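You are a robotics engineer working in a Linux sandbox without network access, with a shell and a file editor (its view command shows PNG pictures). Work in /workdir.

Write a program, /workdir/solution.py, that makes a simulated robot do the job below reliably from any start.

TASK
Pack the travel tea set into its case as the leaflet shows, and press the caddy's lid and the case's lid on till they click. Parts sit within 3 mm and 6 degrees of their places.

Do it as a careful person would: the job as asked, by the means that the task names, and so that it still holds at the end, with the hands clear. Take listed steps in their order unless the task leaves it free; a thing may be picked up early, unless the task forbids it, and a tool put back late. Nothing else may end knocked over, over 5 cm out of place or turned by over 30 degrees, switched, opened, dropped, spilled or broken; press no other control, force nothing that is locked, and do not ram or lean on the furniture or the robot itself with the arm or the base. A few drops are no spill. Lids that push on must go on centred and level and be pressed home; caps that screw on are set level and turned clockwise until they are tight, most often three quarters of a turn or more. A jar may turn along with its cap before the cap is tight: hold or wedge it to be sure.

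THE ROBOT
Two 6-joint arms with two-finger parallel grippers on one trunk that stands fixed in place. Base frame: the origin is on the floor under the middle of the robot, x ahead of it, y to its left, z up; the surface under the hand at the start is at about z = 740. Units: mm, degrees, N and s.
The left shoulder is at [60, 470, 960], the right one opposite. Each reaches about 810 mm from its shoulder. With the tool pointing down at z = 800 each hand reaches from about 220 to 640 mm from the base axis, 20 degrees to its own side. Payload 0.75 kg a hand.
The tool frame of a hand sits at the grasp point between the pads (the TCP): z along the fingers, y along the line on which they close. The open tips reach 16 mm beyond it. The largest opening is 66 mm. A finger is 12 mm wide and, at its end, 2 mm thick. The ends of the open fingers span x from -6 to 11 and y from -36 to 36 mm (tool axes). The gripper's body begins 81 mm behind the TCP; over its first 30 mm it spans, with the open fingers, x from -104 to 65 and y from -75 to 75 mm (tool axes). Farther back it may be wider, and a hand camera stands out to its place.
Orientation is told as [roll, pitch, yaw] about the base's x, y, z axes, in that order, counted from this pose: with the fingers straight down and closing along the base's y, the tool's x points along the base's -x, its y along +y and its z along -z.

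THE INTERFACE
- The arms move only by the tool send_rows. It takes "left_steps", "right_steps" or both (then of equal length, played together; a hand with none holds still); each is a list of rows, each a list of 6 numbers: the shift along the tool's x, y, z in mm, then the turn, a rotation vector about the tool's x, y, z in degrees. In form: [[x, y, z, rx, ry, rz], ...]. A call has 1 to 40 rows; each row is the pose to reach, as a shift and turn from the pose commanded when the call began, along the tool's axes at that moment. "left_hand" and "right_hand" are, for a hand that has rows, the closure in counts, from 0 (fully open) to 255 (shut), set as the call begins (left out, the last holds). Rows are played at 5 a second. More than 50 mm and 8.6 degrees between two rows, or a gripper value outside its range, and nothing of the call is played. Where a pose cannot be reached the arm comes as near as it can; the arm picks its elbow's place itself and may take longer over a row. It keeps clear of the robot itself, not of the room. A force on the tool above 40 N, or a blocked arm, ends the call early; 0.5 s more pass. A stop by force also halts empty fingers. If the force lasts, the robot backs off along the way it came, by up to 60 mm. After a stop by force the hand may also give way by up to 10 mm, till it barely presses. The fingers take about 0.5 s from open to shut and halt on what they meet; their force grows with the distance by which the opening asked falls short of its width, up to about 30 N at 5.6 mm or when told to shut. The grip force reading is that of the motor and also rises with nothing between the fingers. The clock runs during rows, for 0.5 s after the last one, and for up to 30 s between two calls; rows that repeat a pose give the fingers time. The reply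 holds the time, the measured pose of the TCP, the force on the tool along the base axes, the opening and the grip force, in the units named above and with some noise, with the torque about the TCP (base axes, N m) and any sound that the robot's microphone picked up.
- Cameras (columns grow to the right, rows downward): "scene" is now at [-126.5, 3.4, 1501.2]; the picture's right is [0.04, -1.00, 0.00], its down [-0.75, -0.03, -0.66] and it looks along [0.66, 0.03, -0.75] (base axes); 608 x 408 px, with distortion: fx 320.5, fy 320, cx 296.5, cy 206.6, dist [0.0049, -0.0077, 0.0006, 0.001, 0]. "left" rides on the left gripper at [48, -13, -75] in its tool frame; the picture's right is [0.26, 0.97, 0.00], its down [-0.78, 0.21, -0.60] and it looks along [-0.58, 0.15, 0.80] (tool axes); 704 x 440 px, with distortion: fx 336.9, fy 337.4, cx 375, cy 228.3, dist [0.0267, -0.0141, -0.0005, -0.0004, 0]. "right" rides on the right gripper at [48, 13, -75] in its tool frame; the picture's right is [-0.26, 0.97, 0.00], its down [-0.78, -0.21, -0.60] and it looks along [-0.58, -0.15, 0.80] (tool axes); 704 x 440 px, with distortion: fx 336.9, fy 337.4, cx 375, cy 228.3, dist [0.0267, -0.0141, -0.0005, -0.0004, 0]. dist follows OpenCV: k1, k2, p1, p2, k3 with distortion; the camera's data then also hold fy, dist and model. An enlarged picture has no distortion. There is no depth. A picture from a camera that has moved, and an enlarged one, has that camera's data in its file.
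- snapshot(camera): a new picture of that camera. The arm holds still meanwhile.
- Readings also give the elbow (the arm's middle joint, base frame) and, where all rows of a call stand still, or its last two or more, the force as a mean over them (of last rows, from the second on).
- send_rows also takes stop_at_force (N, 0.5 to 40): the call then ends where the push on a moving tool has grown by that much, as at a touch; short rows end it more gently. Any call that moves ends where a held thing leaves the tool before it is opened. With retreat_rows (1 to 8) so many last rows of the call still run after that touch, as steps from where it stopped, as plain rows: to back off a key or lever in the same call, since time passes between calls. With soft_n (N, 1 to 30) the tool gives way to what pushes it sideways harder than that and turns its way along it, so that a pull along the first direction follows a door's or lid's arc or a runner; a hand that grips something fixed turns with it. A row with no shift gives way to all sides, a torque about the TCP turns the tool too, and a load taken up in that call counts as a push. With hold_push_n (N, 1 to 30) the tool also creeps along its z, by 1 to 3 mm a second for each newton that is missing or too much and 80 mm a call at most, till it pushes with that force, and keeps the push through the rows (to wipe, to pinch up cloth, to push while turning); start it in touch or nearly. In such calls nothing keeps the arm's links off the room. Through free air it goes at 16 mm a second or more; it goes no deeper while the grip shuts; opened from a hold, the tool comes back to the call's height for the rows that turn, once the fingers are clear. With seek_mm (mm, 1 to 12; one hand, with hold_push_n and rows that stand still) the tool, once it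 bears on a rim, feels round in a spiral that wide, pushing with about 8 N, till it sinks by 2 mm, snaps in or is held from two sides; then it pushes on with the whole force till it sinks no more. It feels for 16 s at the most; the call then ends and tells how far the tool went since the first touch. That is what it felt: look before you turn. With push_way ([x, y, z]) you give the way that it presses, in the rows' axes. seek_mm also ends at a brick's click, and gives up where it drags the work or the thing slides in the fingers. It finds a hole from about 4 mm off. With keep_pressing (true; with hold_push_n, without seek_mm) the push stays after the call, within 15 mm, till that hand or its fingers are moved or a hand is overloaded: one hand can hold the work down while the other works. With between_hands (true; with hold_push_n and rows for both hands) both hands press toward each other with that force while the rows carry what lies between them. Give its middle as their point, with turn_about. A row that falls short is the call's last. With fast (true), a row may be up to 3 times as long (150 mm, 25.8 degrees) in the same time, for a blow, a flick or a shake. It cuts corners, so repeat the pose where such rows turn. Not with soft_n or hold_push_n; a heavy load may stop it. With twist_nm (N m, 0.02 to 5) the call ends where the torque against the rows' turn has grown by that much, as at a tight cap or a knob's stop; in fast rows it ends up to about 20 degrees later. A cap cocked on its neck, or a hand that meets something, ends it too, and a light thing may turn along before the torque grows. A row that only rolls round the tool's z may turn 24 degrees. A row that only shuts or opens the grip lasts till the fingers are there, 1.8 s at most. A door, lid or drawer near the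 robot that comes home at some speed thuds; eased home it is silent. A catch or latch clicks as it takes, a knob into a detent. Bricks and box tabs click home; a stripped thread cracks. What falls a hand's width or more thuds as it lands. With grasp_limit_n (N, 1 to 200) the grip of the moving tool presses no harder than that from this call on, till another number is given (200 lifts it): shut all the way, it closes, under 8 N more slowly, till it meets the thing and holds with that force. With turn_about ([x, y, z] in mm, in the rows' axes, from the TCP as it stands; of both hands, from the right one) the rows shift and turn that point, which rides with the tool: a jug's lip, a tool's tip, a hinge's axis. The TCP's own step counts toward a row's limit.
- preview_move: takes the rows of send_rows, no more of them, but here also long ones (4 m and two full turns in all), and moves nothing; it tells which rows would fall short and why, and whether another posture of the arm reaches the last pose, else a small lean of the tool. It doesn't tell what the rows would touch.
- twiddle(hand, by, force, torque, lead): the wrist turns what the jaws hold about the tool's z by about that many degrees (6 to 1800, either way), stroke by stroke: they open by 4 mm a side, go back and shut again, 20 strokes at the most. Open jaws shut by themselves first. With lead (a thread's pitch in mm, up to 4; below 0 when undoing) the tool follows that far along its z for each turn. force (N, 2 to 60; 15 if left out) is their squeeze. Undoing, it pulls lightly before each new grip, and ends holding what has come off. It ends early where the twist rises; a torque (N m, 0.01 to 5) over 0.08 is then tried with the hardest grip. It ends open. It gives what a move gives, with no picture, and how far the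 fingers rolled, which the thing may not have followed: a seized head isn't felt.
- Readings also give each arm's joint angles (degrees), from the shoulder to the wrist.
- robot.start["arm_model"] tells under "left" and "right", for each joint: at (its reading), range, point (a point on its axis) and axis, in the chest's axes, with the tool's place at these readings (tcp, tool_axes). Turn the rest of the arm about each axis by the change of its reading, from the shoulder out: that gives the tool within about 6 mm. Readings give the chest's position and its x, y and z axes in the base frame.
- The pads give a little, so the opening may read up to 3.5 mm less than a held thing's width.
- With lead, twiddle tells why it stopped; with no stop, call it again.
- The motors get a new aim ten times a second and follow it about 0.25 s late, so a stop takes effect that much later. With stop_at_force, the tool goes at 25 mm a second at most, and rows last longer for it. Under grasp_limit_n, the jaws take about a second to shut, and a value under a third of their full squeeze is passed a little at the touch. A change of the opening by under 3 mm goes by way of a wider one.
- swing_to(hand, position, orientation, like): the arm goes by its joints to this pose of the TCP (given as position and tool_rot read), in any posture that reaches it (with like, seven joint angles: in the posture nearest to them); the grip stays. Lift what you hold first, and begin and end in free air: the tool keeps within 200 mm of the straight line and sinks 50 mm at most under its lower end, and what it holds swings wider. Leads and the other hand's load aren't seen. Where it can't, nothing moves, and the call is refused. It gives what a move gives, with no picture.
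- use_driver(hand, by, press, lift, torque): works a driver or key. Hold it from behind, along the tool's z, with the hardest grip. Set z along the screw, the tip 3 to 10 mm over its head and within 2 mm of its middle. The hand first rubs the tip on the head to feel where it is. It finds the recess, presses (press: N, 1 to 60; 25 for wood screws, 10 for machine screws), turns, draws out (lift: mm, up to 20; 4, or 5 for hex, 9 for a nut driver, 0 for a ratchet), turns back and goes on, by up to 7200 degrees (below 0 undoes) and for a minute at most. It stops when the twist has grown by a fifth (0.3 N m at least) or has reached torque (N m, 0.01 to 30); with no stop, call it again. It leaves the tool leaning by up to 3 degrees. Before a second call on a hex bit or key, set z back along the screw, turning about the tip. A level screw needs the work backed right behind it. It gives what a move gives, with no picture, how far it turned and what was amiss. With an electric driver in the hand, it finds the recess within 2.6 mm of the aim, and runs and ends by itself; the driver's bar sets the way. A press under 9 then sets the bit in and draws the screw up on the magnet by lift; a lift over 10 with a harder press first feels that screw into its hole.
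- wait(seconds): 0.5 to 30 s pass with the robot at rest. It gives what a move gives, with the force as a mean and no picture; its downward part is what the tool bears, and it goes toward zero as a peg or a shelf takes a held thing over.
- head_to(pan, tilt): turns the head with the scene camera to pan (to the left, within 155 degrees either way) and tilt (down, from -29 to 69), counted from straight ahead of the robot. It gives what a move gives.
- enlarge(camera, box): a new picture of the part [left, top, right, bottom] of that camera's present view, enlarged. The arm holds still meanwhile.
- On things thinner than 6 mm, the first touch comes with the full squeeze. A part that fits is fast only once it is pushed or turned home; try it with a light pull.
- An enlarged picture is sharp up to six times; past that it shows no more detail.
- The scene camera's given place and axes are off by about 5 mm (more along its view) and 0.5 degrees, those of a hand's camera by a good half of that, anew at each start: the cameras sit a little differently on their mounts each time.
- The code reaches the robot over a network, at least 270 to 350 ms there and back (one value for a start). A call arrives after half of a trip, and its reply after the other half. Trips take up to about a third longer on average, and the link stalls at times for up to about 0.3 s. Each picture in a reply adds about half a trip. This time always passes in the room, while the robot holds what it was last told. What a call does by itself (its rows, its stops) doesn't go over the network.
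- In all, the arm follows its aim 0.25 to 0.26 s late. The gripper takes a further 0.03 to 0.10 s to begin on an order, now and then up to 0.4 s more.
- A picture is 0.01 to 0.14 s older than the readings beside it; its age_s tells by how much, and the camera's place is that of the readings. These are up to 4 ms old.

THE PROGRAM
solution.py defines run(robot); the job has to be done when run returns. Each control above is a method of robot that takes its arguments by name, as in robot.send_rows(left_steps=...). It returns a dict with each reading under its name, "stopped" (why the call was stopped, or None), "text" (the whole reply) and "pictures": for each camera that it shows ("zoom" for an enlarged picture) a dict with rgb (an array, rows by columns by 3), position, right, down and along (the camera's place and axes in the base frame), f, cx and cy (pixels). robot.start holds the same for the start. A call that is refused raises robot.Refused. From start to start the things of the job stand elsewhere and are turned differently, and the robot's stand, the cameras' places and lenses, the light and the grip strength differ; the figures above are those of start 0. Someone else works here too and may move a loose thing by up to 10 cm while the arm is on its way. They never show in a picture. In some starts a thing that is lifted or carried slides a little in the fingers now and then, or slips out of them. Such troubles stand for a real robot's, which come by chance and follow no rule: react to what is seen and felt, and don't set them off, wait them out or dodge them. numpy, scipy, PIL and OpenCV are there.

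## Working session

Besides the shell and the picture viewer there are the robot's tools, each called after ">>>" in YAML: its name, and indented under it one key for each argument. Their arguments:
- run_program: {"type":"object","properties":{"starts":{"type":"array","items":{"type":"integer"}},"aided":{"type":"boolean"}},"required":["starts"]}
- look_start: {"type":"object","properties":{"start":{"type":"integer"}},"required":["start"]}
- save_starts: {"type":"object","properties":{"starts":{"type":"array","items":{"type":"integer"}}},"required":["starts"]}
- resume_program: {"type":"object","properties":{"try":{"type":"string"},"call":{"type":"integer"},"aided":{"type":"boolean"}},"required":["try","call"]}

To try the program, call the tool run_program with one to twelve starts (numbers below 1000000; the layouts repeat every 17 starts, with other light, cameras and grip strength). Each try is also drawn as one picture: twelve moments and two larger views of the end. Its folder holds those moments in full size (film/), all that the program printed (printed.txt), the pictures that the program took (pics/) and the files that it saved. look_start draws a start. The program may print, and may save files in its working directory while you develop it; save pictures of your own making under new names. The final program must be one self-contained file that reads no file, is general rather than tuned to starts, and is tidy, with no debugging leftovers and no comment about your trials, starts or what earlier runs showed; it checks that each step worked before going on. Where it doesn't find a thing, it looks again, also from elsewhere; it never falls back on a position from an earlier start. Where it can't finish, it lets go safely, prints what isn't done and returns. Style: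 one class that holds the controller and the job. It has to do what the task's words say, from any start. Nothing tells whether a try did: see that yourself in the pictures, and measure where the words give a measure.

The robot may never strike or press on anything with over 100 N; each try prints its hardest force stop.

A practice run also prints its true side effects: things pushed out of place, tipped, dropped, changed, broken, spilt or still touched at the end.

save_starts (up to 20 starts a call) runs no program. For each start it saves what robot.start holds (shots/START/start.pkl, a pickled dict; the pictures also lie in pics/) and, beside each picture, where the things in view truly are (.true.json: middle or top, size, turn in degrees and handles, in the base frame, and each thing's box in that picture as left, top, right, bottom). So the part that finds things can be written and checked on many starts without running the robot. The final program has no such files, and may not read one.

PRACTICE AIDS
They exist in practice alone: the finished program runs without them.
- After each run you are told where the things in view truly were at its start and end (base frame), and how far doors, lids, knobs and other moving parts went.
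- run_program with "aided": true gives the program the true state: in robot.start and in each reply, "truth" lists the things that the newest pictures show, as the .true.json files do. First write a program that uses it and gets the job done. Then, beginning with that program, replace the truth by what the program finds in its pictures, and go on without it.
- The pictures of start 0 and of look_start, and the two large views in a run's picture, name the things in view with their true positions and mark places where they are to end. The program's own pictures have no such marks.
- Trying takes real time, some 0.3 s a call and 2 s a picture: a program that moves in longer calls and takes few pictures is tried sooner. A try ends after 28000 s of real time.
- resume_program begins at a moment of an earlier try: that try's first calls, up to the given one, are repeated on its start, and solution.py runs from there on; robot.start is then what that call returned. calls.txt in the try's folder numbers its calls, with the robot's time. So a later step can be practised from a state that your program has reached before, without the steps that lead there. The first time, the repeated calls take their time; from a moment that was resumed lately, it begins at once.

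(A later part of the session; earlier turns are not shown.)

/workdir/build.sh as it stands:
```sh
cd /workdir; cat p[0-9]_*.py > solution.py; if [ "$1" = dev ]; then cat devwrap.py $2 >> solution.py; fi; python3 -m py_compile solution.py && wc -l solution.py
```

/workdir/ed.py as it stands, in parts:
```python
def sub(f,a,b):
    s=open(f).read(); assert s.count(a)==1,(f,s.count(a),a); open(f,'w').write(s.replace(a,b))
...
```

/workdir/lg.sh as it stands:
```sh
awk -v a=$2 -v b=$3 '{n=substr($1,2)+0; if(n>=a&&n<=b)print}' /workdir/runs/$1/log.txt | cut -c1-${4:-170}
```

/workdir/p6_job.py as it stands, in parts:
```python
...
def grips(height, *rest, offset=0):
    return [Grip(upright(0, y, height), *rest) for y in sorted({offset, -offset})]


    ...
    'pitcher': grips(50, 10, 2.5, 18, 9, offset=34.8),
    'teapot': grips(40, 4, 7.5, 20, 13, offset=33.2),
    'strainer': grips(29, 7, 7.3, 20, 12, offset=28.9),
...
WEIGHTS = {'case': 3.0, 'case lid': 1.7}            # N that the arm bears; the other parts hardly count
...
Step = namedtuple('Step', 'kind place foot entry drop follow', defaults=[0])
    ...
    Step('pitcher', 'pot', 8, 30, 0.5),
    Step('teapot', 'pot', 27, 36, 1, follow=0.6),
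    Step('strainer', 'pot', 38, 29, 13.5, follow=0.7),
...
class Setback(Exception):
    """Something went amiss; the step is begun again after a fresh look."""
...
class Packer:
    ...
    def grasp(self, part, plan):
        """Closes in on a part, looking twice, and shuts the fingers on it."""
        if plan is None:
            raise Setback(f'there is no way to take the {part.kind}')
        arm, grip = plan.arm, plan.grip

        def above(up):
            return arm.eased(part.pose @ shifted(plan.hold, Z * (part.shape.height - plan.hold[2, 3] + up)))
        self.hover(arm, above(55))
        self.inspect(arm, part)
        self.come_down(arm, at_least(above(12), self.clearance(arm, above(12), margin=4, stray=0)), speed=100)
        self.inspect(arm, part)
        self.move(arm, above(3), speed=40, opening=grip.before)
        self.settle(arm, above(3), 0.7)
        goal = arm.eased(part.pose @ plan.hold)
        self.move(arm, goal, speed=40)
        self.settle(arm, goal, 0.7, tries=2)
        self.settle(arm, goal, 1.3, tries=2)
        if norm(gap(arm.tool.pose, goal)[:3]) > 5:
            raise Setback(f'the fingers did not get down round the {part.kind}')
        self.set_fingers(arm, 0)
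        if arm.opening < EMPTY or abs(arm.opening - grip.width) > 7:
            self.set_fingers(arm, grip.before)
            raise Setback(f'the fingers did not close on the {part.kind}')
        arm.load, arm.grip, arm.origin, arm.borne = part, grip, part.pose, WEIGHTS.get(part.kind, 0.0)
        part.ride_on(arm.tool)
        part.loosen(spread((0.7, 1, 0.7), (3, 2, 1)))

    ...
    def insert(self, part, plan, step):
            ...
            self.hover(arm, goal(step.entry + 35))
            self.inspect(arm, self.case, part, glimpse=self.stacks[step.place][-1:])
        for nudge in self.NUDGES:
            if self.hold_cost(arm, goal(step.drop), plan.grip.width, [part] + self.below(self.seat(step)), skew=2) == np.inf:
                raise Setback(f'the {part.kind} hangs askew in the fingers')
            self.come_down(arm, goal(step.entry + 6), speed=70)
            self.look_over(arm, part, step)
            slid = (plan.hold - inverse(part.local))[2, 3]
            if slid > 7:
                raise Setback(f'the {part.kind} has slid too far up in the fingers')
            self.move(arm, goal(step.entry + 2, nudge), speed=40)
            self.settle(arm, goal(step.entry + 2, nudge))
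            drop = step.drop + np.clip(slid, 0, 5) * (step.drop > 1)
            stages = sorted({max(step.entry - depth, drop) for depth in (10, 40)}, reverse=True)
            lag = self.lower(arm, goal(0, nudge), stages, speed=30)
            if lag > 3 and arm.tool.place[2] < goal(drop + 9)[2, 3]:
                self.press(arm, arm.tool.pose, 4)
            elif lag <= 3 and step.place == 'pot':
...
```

>>> run_program:
  starts: [209,211,206,96,83,73]
  aided: true

```text
start 209: the program ran to its end; ended at 471 s after 302 calls; force stops 0; side effects: none; picture: runs/033_start209/film.png
truly, at the start (base frame, mm): fitted travel case middle [500.0, -47.0, 759.0], turned -77.0 degrees; glass pitcher middle [319.0, -221.0, 767.0], turned -51.0 degrees; travel teapot middle [318.0, -390.0, 763.0], turned -109.0 degrees; china strainer middle [401.0, -506.0, 755.0], turned 66.0 degrees; travel teapot lid middle [340.0, -89.0, 754.0], turned -47.0 degrees; travel cup middle [516.0, 128.0, 755.0], turned -105.0 degrees; travel cup middle [530.0, 209.0, 755.0], turned -3.0 degrees; travel cup middle [541.0, 344.0, 755.0], turned -10.0 degrees; travel cup middle [421.0, 168.0, 755.0], turned -55.0 degrees; travel cup middle [354.0, 30.0, 755.0], turned 72.0 degrees; travel cup middle [568.0, 439.0, 755.0], turned -9.0 degrees; pocket caddy middle [275.0, 15.0, 769.0], turned -60.0 degrees; clay persimmon middle [337.0, 401.0, 755.0], turned -152.0 degrees; bamboo leaf scoop middle [301.0, 153.0, 748.0], turned 37.0 degrees; pocket caddy lid middle [360.0, 272.0, 748.0], turned -91.0 degrees; travel case lid middle [569.0, -310.0, 786.0], turned -155.0 degrees
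truly, at the end (base frame, mm): fitted travel case middle [500.0, -47.0, 759.0], turned -77.0 degrees; glass pitcher middle [319.0, -221.0, 767.0], turned -51.0 degrees; travel teapot middle [336.0, -383.0, 763.0], turned -88.0 degrees; china strainer middle [401.0, -506.0, 755.0], turned 66.0 degrees; travel teapot lid middle [340.0, -89.0, 754.0], turned -47.0 degrees; travel cup middle [516.0, 128.0, 755.0], turned -105.0 degrees; travel cup middle [530.0, 209.0, 755.0], turned -3.0 degrees; travel cup middle [541.0, 344.0, 755.0], turned -10.0 degrees; travel cup middle [421.0, 168.0, 755.0], turned -55.0 degrees; travel cup middle [354.0, 30.0, 755.0], turned 72.0 degrees; travel cup middle [568.0, 439.0, 755.0], turned -9.0 degrees; pocket caddy middle [275.0, 15.0, 769.0], turned -60.0 degrees; clay persimmon middle [337.0, 401.0, 755.0], turned -152.0 degrees; bamboo leaf scoop middle [301.0, 153.0, 748.0], turned 37.0 degrees; pocket caddy lid middle [360.0, 272.0, 748.0], turned -91.0 degrees; travel case lid middle [569.0, -310.0, 786.0], turned -155.0 degrees
depth 5.5 lean 10 z 34.7 w 8.0 [([1], 7.9), ([1], 7.9), ([1], 7.9)]
depth 7 lean 10 z 33.3 w 8.0 [([1], 7.9), ([1], 7.9), ([1], 7.9)]
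depth 8.5 lean 10 z 31.9 w 8.0 [([1], 7.9), ([1], 7.9), ([1], 7.9)]
depth 5.5 lean 15 z 35.4 w 6.9 [([1], 6.9), ([1], 6.9), ([2], 6.9)]
depth 7 lean 15 z 33.2 w 6.9 [([1], 6.9), ([1], 6.9), ([2], 6.8)]
depth 5.5 lean 0 z 34.8 w 7.9 [([1], 7.8), ([1], 7.8), ([1], 7.8)]
depth 7 lean 0 z 33.3 w 7.2 [([2], 7.4), ([2], 7.4), ([2], 7.4)]
depth 4 lean 10 z 36.5 w 7.8 [([1], 7.8), ([1], 7.8), ([1], 7.8)]
depth 5.5 lean 10 z 34.8 w 7.8 [([1], 7.6), ([1], 7.6), ([1], 7.6)]
depth 7 lean 10 z 33.3 w 7.2 [([1], 7.2), ([1], 7.2), ([1], 7.2)]

start 211: the program ran to its end; ended at 442 s after 290 calls; force stops 0; side effects: none; picture: runs/033_start211/film.png
truly, at the start (base frame, mm): fitted travel case middle [554.0, 16.0, 759.0], turned -100.0 degrees; glass pitcher middle [465.0, -224.0, 767.0], turned 165.0 degrees; travel teapot middle [369.0, -337.0, 763.0], turned -172.0 degrees; china strainer middle [391.0, -447.0, 755.0], turned -132.0 degrees; travel teapot lid middle [396.0, -109.0, 754.0], turned 154.0 degrees; travel cup middle [321.0, 99.0, 755.0], turned 18.0 degrees; travel cup middle [550.0, 209.0, 755.0], turned 178.0 degrees; travel cup middle [556.0, 303.0, 755.0], turned -170.0 degrees; travel cup middle [544.0, 465.0, 755.0], turned 25.0 degrees; travel cup middle [405.0, 168.0, 755.0], turned 177.0 degrees; travel cup middle [441.0, 322.0, 755.0], turned 169.0 degrees; pocket caddy middle [300.0, -109.0, 769.0], turned 2.0 degrees; clay persimmon middle [371.0, 445.0, 755.0], turned 113.0 degrees; bamboo leaf scoop middle [344.0, 9.0, 748.0], turned -46.0 degrees; pocket caddy lid middle [628.0, 422.0, 748.0], turned -17.0 degrees; travel case lid middle [616.0, -318.0, 786.0], turned -102.0 degrees
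truly, at the end (base frame, mm): fitted travel case middle [554.0, 16.0, 759.0], turned -100.0 degrees; glass pitcher middle [465.0, -224.0, 767.0], turned 165.0 degrees; travel teapot middle [390.0, -331.0, 763.0], turned -151.0 degrees; china strainer middle [391.0, -447.0, 755.0], turned -132.0 degrees; travel teapot lid middle [396.0, -109.0, 754.0], turned 154.0 degrees; travel cup middle [321.0, 99.0, 755.0], turned 18.0 degrees; travel cup middle [550.0, 209.0, 755.0], turned 178.0 degrees; travel cup middle [556.0, 303.0, 755.0], turned -170.0 degrees; travel cup middle [544.0, 465.0, 755.0], turned 25.0 degrees; travel cup middle [405.0, 168.0, 755.0], turned 177.0 degrees; travel cup middle [441.0, 322.0, 755.0], turned 169.0 degrees; pocket caddy middle [300.0, -109.0, 769.0], turned 2.0 degrees; clay persimmon middle [371.0, 445.0, 755.0], turned 113.0 degrees; bamboo leaf scoop middle [344.0, 9.0, 748.0], turned -46.0 degrees; pocket caddy lid middle [628.0, 422.0, 748.0], turned -17.0 degrees; travel case lid middle [616.0, -318.0, 786.0], turned -102.0 degrees
depth 5.5 lean 10 z 34.9 w 7.7 [([1], 7.5), ([1], 7.5), ([1], 7.5)]
depth 7 lean 10 z 33.6 w 7.2 [([1], 7.2), ([1], 7.2), ([1], 7.2)]
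depth 8.5 lean 10 z 32.6 w 6.8 [([2], 6.8), ([2], 6.7), ([2], 6.7)]
depth 5.5 lean 15 z 36.0 w 7.0 [([0], 7.0), ([0], 7.0), ([1], 7.0)]
depth 7 lean 15 z 33.9 w 7.7 [([1], 7.4), ([1], 7.4), ([2], 7.4)]
depth 5.5 lean 0 z 34.2 w 7.5 [([1], 7.4), ([1], 7.4), ([1], 7.4)]
depth 7 lean 0 z 32.8 w 7.5 [([1], 7.8), ([2], 7.8), ([2], 7.7)]
depth 4 lean 10 z 36.6 w 7.8 [([1], 7.7), ([1], 7.7), ([1], 7.7)]
depth 5.5 lean 10 z 34.3 w 8.0 [([1], 7.9), ([1], 7.9), ([1], 7.9)]
depth 7 lean 10 z 32.5 w 8.0 [([1], 7.9), ([1], 7.9), ([1], 7.9)]

start 206: the program ran to its end; ended at 455 s after 292 calls; force stops 0; side effects: none; picture: runs/033_start206/film.png
truly, at the start (base frame, mm): fitted travel case middle [517.0, 24.0, 759.0], turned -85.0 degrees; glass pitcher middle [390.0, -161.0, 767.0], turned -84.0 degrees; travel teapot middle [404.0, -280.0, 763.0], turned -93.0 degrees; china strainer middle [398.0, -447.0, 755.0], turned 151.0 degrees; travel teapot lid middle [333.0, 2.0, 754.0], turned -83.0 degrees; travel cup middle [384.0, 502.0, 755.0], turned -138.0 degrees; travel cup middle [389.0, 391.0, 755.0], turned -86.0 degrees; travel cup middle [308.0, 402.0, 755.0], turned 15.0 degrees; travel cup middle [647.0, -55.0, 755.0], turned -1.0 degrees; travel cup middle [544.0, 272.0, 755.0], turned 62.0 degrees; travel cup middle [633.0, 291.0, 755.0], turned -125.0 degrees; pocket caddy middle [323.0, 199.0, 769.0], turned -166.0 degrees; clay persimmon middle [485.0, 475.0, 755.0], turned -173.0 degrees; bamboo leaf scoop middle [320.0, -96.0, 748.0], turned -89.0 degrees; pocket caddy lid middle [403.0, 266.0, 748.0], turned 23.0 degrees; travel case lid middle [589.0, -232.0, 786.0], turned 31.0 degrees
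truly, at the end (base frame, mm): fitted travel case middle [517.0, 24.0, 759.0], turned -85.0 degrees; glass pitcher middle [390.0, -161.0, 767.0], turned -84.0 degrees; travel teapot middle [410.0, -274.0, 763.0], turned -93.0 degrees; china strainer middle [398.0, -447.0, 755.0], turned 151.0 degrees; travel teapot lid middle [333.0, 2.0, 754.0], turned -83.0 degrees; travel cup middle [384.0, 502.0, 755.0], turned -138.0 degrees; travel cup middle [389.0, 391.0, 755.0], turned -86.0 degrees; travel cup middle [308.0, 402.0, 755.0], turned 15.0 degrees; travel cup middle [647.0, -55.0, 755.0], turned -1.0 degrees; travel cup middle [544.0, 272.0, 755.0], turned 62.0 degrees; travel cup middle [633.0, 291.0, 755.0], turned -125.0 degrees; pocket caddy middle [323.0, 199.0, 769.0], turned -166.0 degrees; clay persimmon middle [485.0, 475.0, 755.0], turned -173.0 degrees; bamboo leaf scoop middle [320.0, -96.0, 748.0], turned -89.0 degrees; pocket caddy lid middle [403.0, 266.0, 748.0], turned 23.0 degrees; travel case lid middle [590.0, -232.0, 786.0], turned 31.0 degrees
depth 5.5 lean 10 z 34.8 w 7.7 [([1], 7.0), ([1], 7.0), ([1], 7.0)]
depth 7 lean 10 z 33.3 w 7.6 [([1], 7.5), ([1], 7.5), ([2], 7.5)]
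depth 8.5 lean 10 z 32.6 w 7.8 [([2], 8.0), ([4], 7.5), ([4], 7.5)]
depth 5.5 lean 15 z 35.3 w 7.7 [([1], 7.5), ([1], 7.5), ([1], 7.5)]
depth 7 lean 15 z 34.1 w 7.8 [([3], 7.3), ([3], 7.3), ([3], 7.3)]
depth 5.5 lean 0 z 34.7 w 7.3 [([1], 7.2), ([2], 7.2), ([2], 7.2)]
depth 7 lean 0 z 33.4 w 7.1 [([1], 7.0), ([2], 7.0), ([2], 7.0)]
depth 4 lean 10 z 38.1 w 6.8 [([2], 2.1), ([2], 2.1), ([2], 2.1)]
depth 5.5 lean 10 z 34.9 w 7.3 [([1], 7.3), ([1], 7.3), ([1], 7.3)]
depth 7 lean 10 z 33.1 w 7.7 [([3], 7.2), ([3], 7.2), ([3], 7.2)]

start 96: the program ran to its end; ended at 434 s after 282 calls; force stops 0; side effects: none; picture: runs/033_start96/film.png
truly, at the start (base frame, mm): fitted travel case middle [492.0, 25.0, 759.0], turned -94.0 degrees; glass pitcher middle [295.0, -78.0, 767.0], turned -85.0 degrees; travel teapot middle [336.0, -315.0, 763.0], turned 28.0 degrees; china strainer middle [474.0, -285.0, 755.0], turned 133.0 degrees; travel teapot lid middle [359.0, -194.0, 754.0], turned -63.0 degrees; travel cup middle [562.0, 190.0, 755.0], turned 23.0 degrees; travel cup middle [500.0, 406.0, 755.0], turned 165.0 degrees; travel cup middle [432.0, 231.0, 755.0], turned 115.0 degrees; travel cup middle [281.0, 159.0, 755.0], turned 14.0 degrees; travel cup middle [316.0, 482.0, 755.0], turned 114.0 degrees; travel cup middle [545.0, 322.0, 755.0], turned -7.0 degrees; pocket caddy middle [339.0, 42.0, 769.0], turned 115.0 degrees; clay persimmon middle [336.0, 279.0, 755.0], turned 48.0 degrees; bamboo leaf scoop middle [352.0, 134.0, 748.0], turned -93.0 degrees; pocket caddy lid middle [377.0, 365.0, 748.0], turned 122.0 degrees; travel case lid middle [619.0, -228.0, 786.0], turned -87.0 degrees
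truly, at the end (base frame, mm): fitted travel case middle [492.0, 25.0, 759.0], turned -94.0 degrees; glass pitcher middle [295.0, -78.0, 767.0], turned -85.0 degrees; travel teapot middle [346.0, -308.0, 763.0], turned 43.0 degrees; china strainer middle [474.0, -285.0, 755.0], turned 133.0 degrees; travel teapot lid middle [359.0, -194.0, 754.0], turned -63.0 degrees; travel cup middle [562.0, 190.0, 755.0], turned 23.0 degrees; travel cup middle [500.0, 406.0, 755.0], turned 165.0 degrees; travel cup middle [432.0, 231.0, 755.0], turned 115.0 degrees; travel cup middle [281.0, 159.0, 755.0], turned 14.0 degrees; travel cup middle [316.0, 482.0, 755.0], turned 114.0 degrees; travel cup middle [545.0, 322.0, 755.0], turned -7.0 degrees; pocket caddy middle [339.0, 42.0, 769.0], turned 115.0 degrees; clay persimmon middle [336.0, 279.0, 755.0], turned 48.0 degrees; bamboo leaf scoop middle [352.0, 134.0, 748.0], turned -93.0 degrees; pocket caddy lid middle [377.0, 365.0, 748.0], turned 122.0 degrees; travel case lid middle [619.0, -228.0, 786.0], turned -87.0 degrees
depth 5.5 lean 10 z 34.0 w 8.1 [([2], 8.0), ([2], 8.0), ([2], 8.0)]
depth 7 lean 10 z 33.2 w 7.6 [([2], 7.8), ([2], 7.8), ([4], 7.1)]
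depth 8.5 lean 10 z 30.8 w 7.1 [([0], 7.1), ([0], 7.1), ([0], 7.1)]
depth 5.5 lean 15 z 35.1 w 7.8 [([1], 7.8), ([1], 7.8), ([2], 7.6)]
depth 7 lean 15 z 32.1 w 7.4 [([0], 7.3), ([0], 7.4), ([0], 7.4)]
depth 5.5 lean 0 z 34.9 w 7.5 [([2], 7.4), ([2], 7.4), ([3], 7.4)]
depth 7 lean 0 z 32.5 w 7.8 [([2], 7.7), ([3], 7.7), ([3], 7.7)]
depth 4 lean 10 z 36.1 w 7.9 [([1], 7.8), ([2], 7.8), ([4], 7.3)]
depth 5.5 lean 10 z 33.5 w 7.5 [([3], 7.2), ([3], 7.3), ([4], 7.6)]
depth 7 lean 10 z 32.9 w 7.8 [([4], 7.2), ([4], 7.1), ([4], 7.1)]

start 83: the program ran to its end; ended at 419 s after 272 calls; force stops 0; side effects: none; picture: runs/033_start83/film.png
truly, at the start (base frame, mm): fitted travel case middle [552.0, -26.0, 759.0], turned -92.0 degrees; glass pitcher middle [327.0, -133.0, 767.0], turned 100.0 degrees; travel teapot middle [550.0, -461.0, 763.0], turned 166.0 degrees; china strainer middle [364.0, -322.0, 755.0], turned 4.0 degrees; travel teapot lid middle [373.0, -22.0, 754.0], turned 121.0 degrees; travel cup middle [392.0, 89.0, 755.0], turned -116.0 degrees; travel cup middle [608.0, 235.0, 755.0], turned -86.0 degrees; travel cup middle [525.0, 330.0, 755.0], turned -10.0 degrees; travel cup middle [500.0, 159.0, 755.0], turned -159.0 degrees; travel cup middle [330.0, 379.0, 755.0], turned 34.0 degrees; travel cup middle [429.0, 442.0, 755.0], turned 22.0 degrees; pocket caddy middle [442.0, 245.0, 769.0], turned 161.0 degrees; clay persimmon middle [310.0, 83.0, 755.0], turned 84.0 degrees; bamboo leaf scoop middle [308.0, 231.0, 748.0], turned -102.0 degrees; pocket caddy lid middle [533.0, 236.0, 748.0], turned -171.0 degrees; travel case lid middle [564.0, -285.0, 786.0], turned 9.0 degrees
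truly, at the end (base frame, mm): fitted travel case middle [552.0, -26.0, 759.0], turned -92.0 degrees; glass pitcher middle [327.0, -133.0, 767.0], turned 100.0 degrees; travel teapot middle [563.0, -454.0, 763.0], turned -170.0 degrees; china strainer middle [364.0, -322.0, 755.0], turned 4.0 degrees; travel teapot lid middle [373.0, -22.0, 754.0], turned 121.0 degrees; travel cup middle [392.0, 89.0, 755.0], turned -116.0 degrees; travel cup middle [608.0, 235.0, 755.0], turned -86.0 degrees; travel cup middle [525.0, 330.0, 755.0], turned -10.0 degrees; travel cup middle [500.0, 159.0, 755.0], turned -159.0 degrees; travel cup middle [330.0, 379.0, 755.0], turned 34.0 degrees; travel cup middle [429.0, 442.0, 755.0], turned 22.0 degrees; pocket caddy middle [442.0, 245.0, 769.0], turned 161.0 degrees; clay persimmon middle [310.0, 83.0, 755.0], turned 84.0 degrees; bamboo leaf scoop middle [308.0, 231.0, 748.0], turned -102.0 degrees; pocket caddy lid middle [533.0, 236.0, 748.0], turned -171.0 degrees; travel case lid middle [564.0, -285.0, 786.0], turned 9.0 degrees
depth 5.5 lean 10 z 34.8 w 7.7 [([1], 7.6), ([1], 7.6), ([1], 7.6)]
depth 7 lean 10 z 33.5 w 7.0 [([1], 7.0), ([1], 7.0), ([1], 7.0)]
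depth 8.5 lean 10 z 31.6 w 7.0 [([1], 6.9), ([1], 6.9), ([1], 6.9)]
depth 5.5 lean 15 z 36.0 w 7.5 [([0], 7.6), ([1], 7.6), ([1], 7.6)]
depth 7 lean 15 z 34.2 w 7.7 [([1], 7.7), ([1], 7.7), ([1], 7.7)]
depth 5.5 lean 0 z 33.5 w 8.0 [([1], 7.9), ([1], 7.9), ([2], 7.9)]
depth 7 lean 0 z 33.5 w 8.2 [([1], 8.1), ([1], 8.2), ([2], 8.3)]
depth 4 lean 10 z 36.6 w 8.0 [([1], 7.9), ([1], 7.9), ([1], 7.9)]
depth 5.5 lean 10 z 35.6 w 8.1 [([1], 8.1), ([1], 8.1), ([1], 8.0)]
depth 7 lean 10 z 33.7 w 7.8 [([1], 7.8), ([1], 7.8), ([1], 7.8)]

start 73: the program ran to its end; ended at 485 s after 304 calls; force stops 0; side effects: none; picture: runs/033_start73/film.png
truly, at the start (base frame, mm): fitted travel case middle [500.0, -47.0, 759.0], turned -77.0 degrees; glass pitcher middle [319.0, -221.0, 767.0], turned -51.0 degrees; travel teapot middle [318.0, -390.0, 763.0], turned -109.0 degrees; china strainer middle [401.0, -506.0, 755.0], turned 66.0 degrees; travel teapot lid middle [340.0, -89.0, 754.0], turned -47.0 degrees; travel cup middle [516.0, 128.0, 755.0], turned -105.0 degrees; travel cup middle [530.0, 209.0, 755.0], turned -3.0 degrees; travel cup middle [541.0, 344.0, 755.0], turned -10.0 degrees; travel cup middle [421.0, 168.0, 755.0], turned -55.0 degrees; travel cup middle [354.0, 30.0, 755.0], turned 72.0 degrees; travel cup middle [568.0, 439.0, 755.0], turned -9.0 degrees; pocket caddy middle [275.0, 15.0, 769.0], turned -60.0 degrees; clay persimmon middle [337.0, 401.0, 755.0], turned -152.0 degrees; bamboo leaf scoop middle [301.0, 153.0, 748.0], turned 37.0 degrees; pocket caddy lid middle [360.0, 272.0, 748.0], turned -91.0 degrees; travel case lid middle [569.0, -310.0, 786.0], turned -155.0 degrees
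truly, at the end (base frame, mm): fitted travel case middle [500.0, -47.0, 759.0], turned -77.0 degrees; glass pitcher middle [319.0, -221.0, 767.0], turned -51.0 degrees; travel teapot middle [336.0, -379.0, 763.0], turned -88.0 degrees; china strainer middle [401.0, -506.0, 755.0], turned 66.0 degrees; travel teapot lid middle [340.0, -89.0, 754.0], turned -47.0 degrees; travel cup middle [516.0, 128.0, 755.0], turned -105.0 degrees; travel cup middle [530.0, 209.0, 755.0], turned -3.0 degrees; travel cup middle [541.0, 344.0, 755.0], turned -10.0 degrees; travel cup middle [421.0, 168.0, 755.0], turned -55.0 degrees; travel cup middle [354.0, 30.0, 755.0], turned 72.0 degrees; travel cup middle [568.0, 439.0, 755.0], turned -9.0 degrees; pocket caddy middle [275.0, 15.0, 769.0], turned -60.0 degrees; clay persimmon middle [337.0, 401.0, 755.0], turned -152.0 degrees; bamboo leaf scoop middle [301.0, 153.0, 748.0], turned 37.0 degrees; pocket caddy lid middle [360.0, 272.0, 748.0], turned -91.0 degrees; travel case lid middle [569.0, -310.0, 786.0], turned -155.0 degrees
depth 5.5 lean 10 z 34.7 w 7.9 [([1], 7.9), ([1], 7.9), ([1], 7.8)]
depth 7 lean 10 z 33.3 w 7.8 [([1], 7.7), ([1], 7.7), ([1], 7.7)]
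depth 8.5 lean 10 z 31.9 w 7.7 [([0], 7.7), ([0], 7.7), ([0], 7.7)]
depth 5.5 lean 15 z 33.9 w 7.6 [([2], 7.5), ([2], 7.5), ([2], 7.5)]
depth 7 lean 15 z 31.9 w 8.1 [([3], 7.7), ([3], 7.7), ([4], 7.7)]
depth 5.5 lean 0 z 34.1 w 7.8 [([2], 7.7), ([2], 7.7), ([2], 7.3)]
depth 7 lean 0 z 32.4 w 7.0 [([2], 6.9), ([2], 6.9), ([2], 6.9)]
depth 4 lean 10 z 36.6 w 6.7 [([1], 6.7), ([2], 6.7), ([2], 6.7)]
depth 5.5 lean 10 z 36.1 w 7.3 [([1], 7.3), ([1], 7.3), ([1], 7.3)]
depth 7 lean 10 z 33.5 w 8.0 [([2], 7.7), ([2], 7.7), ([2], 7.7)]
```

```bash
cd /workdir && cat ed.py && python3 - <<'E'
from ed import *
sub('p6_job.py',"'teapot': grips(40, 4, 7.5,","'teapot': grips(40, 6, 7.5,")
sub('p6_job.py',"Step('teapot', 'pot', 27, 36, 1, follow=0.6)","Step('teapot', 'pot', 27, 36, 2.5, follow=0.6)")
sub('p6_job.py',"        arm.load, arm.grip, arm.origin, arm.borne = part, grip, part.pose, WEIGHTS.get(part.kind, 0.0)\n","        arm.load, arm.origin, arm.borne = part, part.pose, WEIGHTS.get(part.kind, 0.0)\n        arm.grip = grip._replace(width=arm.opening)\n")
sub('p6_job.py',"""            if slid > 7:
                raise Setback(f'the {part.kind} has slid too far up in the fingers')""","""            if slid > 7 or arm.opening < arm.grip.width - 3.5:
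                raise Setback(f'the {part.kind} has slid too far in the fingers')""")
E
bash lg.sh 032_start99 398 418 190; echo; bash lg.sh 032_start203 294 326 190; echo; bash lg.sh 032_start204 380 470 190
```

```text
def sub(f,a,b):
    s=open(f).read(); assert s.count(a)==1,(f,s.count(a),a); open(f,'w').write(s.replace(a,b))
def between(f,a,b,new):
    s=open(f).read(); i=s.index(a); j=s.index(b,i); open(f,'w').write(s[:i]+new+s[j:])
[399 716s]   lower 5.8 [ 0.2 -0.8 -0.4  0.1 -0.1 -0.1]
[400 716s]     see case 0.74/43 [-3.2 0.3 -1.3] t0/0 | cup 0.69/44 [-3.5 0.5 -0.7] t0/0 | cup 0.65/79 [-2.7 0.6 -1. ] t0/1
[400 716s]   sits cup [ 0.4 -1.2  5.3] 0.3
[404 722s]     see case 0.76/57 [-3.5 0.2 -1.3] t0/0 | cup 0.75/90 [-3.2 -0.3 -1. ] t0/0
[404 722s]   sits cup [ 0.1 -1.1  0.3] 0.1
[404 722s] packed: cup
[404 722s]   grasp caddy [553. 164.] left lean 10 cost 18
[406 726s]     see caddy 0.04/145 [-78.4  8.6 -0.3] t0/0
[406 726s] setback: the caddy is not where it was.
[415 732s]     identify 6 lost [] case 0.78/259 [-2.9 -0.1 -0.7] t0/0 | scoop 0.81/166 [-2.9 -0.2 0.4] t0/0
[415 732s]   grasp caddy [629. 155.] left lean 20 cost 51
[417 742s]     see caddy 0.71/137 [-2.2 -0.2 -0.2] t0/0

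[294 528s]     see case 0.78/50 [ 1.2 2.2 -0.4] t0/0 | cup 0.72/71 [1.1 1.7 0.3] t0/1
[294 528s]   sits cup [ 0.3 -0.7  5. ] 0.5
[298 533s]     see case 0.80/78 [ 1.2 2.3 -0.5] t0/0 | cup 0.85/76 [ 1.1 2.4 -0.1] t0/0
[298 533s]   sits cup [ 0.3 -0.1 -0.2] 0.3
[298 533s] packed: cup
[298 533s]   grasp cup [ 519. -253.] right lean 5 cost 11
[302 544s]     see cup 0.09/72 [-18.5 -76.8  0.1] t0/0
[302 544s] setback: the cup is not where it was.
[311 550s]     identify 10 lost [] case 0.77/291 [1.3 1.6 0. ] t0/0 | persimmon 0.75/72 [ 1.4 2.1 -0. ] t0/0
[311 550s]   grasp cup [ 538. -175.] right lean 5 cost 3
[313 562s]     see cup 0.81/72 [ 1.4 1.5 -0. ] t0/0
[315 565s]     see cup 0.71/72 [ 1.1 1.4 -0. ] t0/0
[318 570s]    width 50.4
[320 572s]     see cup 0.62/61 [ 2.7 1.9 -1.7] t1/0
[322 579s]   MOVED [ 2.8  0.3 -4.2 -0.1  3.6  3.2] 0.38 0.65
[322 579s]     see cup none | case 0.79/61 [ 1.3 1.5 -0.1] t0/0 | cup 0.65/60 [1.1 1.9 0.1] t5/4
[324 582s]     see case 0.69/51 [ 1.2 1.3 -0.1] t0/0 | cup 0.84/31 [0.7 1.8 0.2] t0/0 | cup 0.70/60 [ 0.2 1.2 -0.2] t1/1
[326 586s]   lower 7.0 [ 0.4  0.6 -0.3  0.1 -0.1 -0. ]

[380 680s]   lower 4.5 [-1.2  1.3 -0.4  0.   0.  -0.1]
[381 680s]     see case 0.74/49 [4.6 1.7 0. ] t0/0 | cup 0.29/22 [ 5.3 1.4 -0.9] t2/0 | cup 0.59/61 [ 5.8 -1. -2.6] t0/1
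[381 680s]   sits cup [-1.9  1.3  3.6] 0.2
[383 682s]     see case 0.78/48 [4.5 1.5 0. ] t0/0 | cup 0.55/34 [ 4.8 0.9 -0.3] t2/0 | cup 0.59/61 [ 5.5 -0.3 -2.5] t0/1
[391 695s]   lower 4.5 [-0.5  0.3 -0.8 -0.1  0.1  0.1]
[392 695s]     see case 0.76/47 [4.5 1.7 0.1] t0/0 | cup 0.47/32 [ 4.8 1.1 -0.4] t2/0 | cup 0.60/61 [ 5.7 -0.4 -2.7] t0/1
[392 695s]   sits cup [-0.8 -0.1  3.4] 0.3
[396 700s]     see case 0.80/69 [4.4 1.6 0.1] t0/0 | cup 0.71/90 [ 5.9 0.6 -1. ] t2/0
[396 700s]   sits cup [-0.9  1.4 -0.8] 1.8
[396 700s] packed: cup
[396 700s]   grasp cup [528. 388.] left lean 15 cost 32
[398 705s]     see cup 0.68/90 [ 6.3 0.4 -0.1] t0/0
[400 708s]     see cup 0.69/90 [ 6.7 0.4 -0.1] t0/0
[405 717s]    width 49.4
[407 719s]     see cup 0.60/77 [7.2 0.9 0.5] t1/0
[410 730s]     see cup 0.56/21 [ 5.  0.5 -0.8] t1/0 | case 0.79/41 [4.6 1.7 0.2] t0/0 | cup 0.55/77 [ 6. -0.9 -1.7] t0/0
[412 733s]     see case 0.74/32 [4.7 1.7 0.2] t0/0 | cup 0.42/50 [ 3.9 0.8 -0.7] t1/0 | cup 0.54/77 [ 5.7 -0.8 -1.9] t0/1
[417 741s]   lower 4.5 [-2.2  1.4 -1.3  0.5  0.3 -0.1]
[418 741s]     see case 0.74/34 [4.2 1.7 0.1] t0/0 | cup 0.43/44 [ 4.3 1.4 -0.7] t1/0 | cup 0.53/77 [ 4.8 -0.3 -1.6] t1/0
[418 741s]   sits cup [-3.3  1.6  3.8] 1.1
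[420 744s]     see case 0.77/26 [4.2 1.9 0.1] t0/0 | cup 0.65/45 [ 4.2 1.8 -0.3] t1/0 | cup 0.54/77 [ 5.7 -0.7 -1. ] t1/1
[425 752s]   lower 4.5 [-0.6  0.7 -1.   0.1 -0.  -0.1]
[426 752s]     see case 0.74/33 [4.2 1.8 0.1] t0/0 | cup 0.47/45 [ 4.2 1.7 -0.1] t1/0 | cup 0.53/77 [ 4.6 0.3 -1.7] t2/1
[426 752s]   sits cup [-1.4  1.1  3.6] 2.2
[430 758s]     see case 0.76/49 [4.1 1.6 0.1] t0/0 | cup 0.65/90 [ 4.9 0.3 -1.1] t1/0
[430 758s]   sits cup [-1.7  1.6 -0.8] 1.2
[430 758s] setback: the cup does not sit right.
[439 764s]     identify 5 lost ['scoop'] case 0.77/265 [3.9 1.2 0.4] t0/0 | persimmon 0.73/72 [ 5.1 0.6 -0.1] t0/0
[441 773s]     identify 2 lost ['scoop'] persimmon 0.75/48 [5.1 0.6 0. ] t0/0 | caddy lid 0.53/132 [5. 0.8 0. ] t0/0
[443 779s]     identify 3 lost ['scoop'] case 0.74/87 [4.2 1.2 0.2] t0/0 | persimmon 0.70/72 [4.9 0.5 0.2] t0/0
[445 786s]     identify 0 lost ['scoop'] 
[447 792s]     identify 3 lost ['scoop'] case 0.77/180 [4.2 1.1 0.1] t0/0 | persimmon 0.71/72 [5. 0.4 0.2] t0/0
[449 800s]     identify 0 lost ['scoop'] 
[451 805s]     identify 1 lost ['scoop'] caddy lid 0.49/184 [4.9 0.7 0. ] t0/0
[455 815s]     identify 1 lost ['scoop'] case lid 0.68/290 [ 3.3 -0.4 -0.2] t0/0
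[457 821s]     identify 2 lost [] case 0.70/85 [4.2 1. 0.2] t0/0 | scoop 0.74/171 [3.5 0.5 0.5] t0/0
[461 834s]   sits cup [-2.2  2.7 -0.6] 1.6
[461 834s]   grasp cup [397. -58.] right lean 0 cost 0
[465 844s]     see case 0.56/75 [4.2 0.9 0.1] t0/0 | cup 0.73/72 [ 4.5 0.6 -0.9] t2/0 | cup 0.70/72 [ 4.2 0.6 -0.5] t1/0
[467 847s]     see cup 0.69/72 [3.9 0.3 0.2] t2/0
```

```bash
cd /workdir && bash build.sh dev
```

```text
1761 solution.py
```

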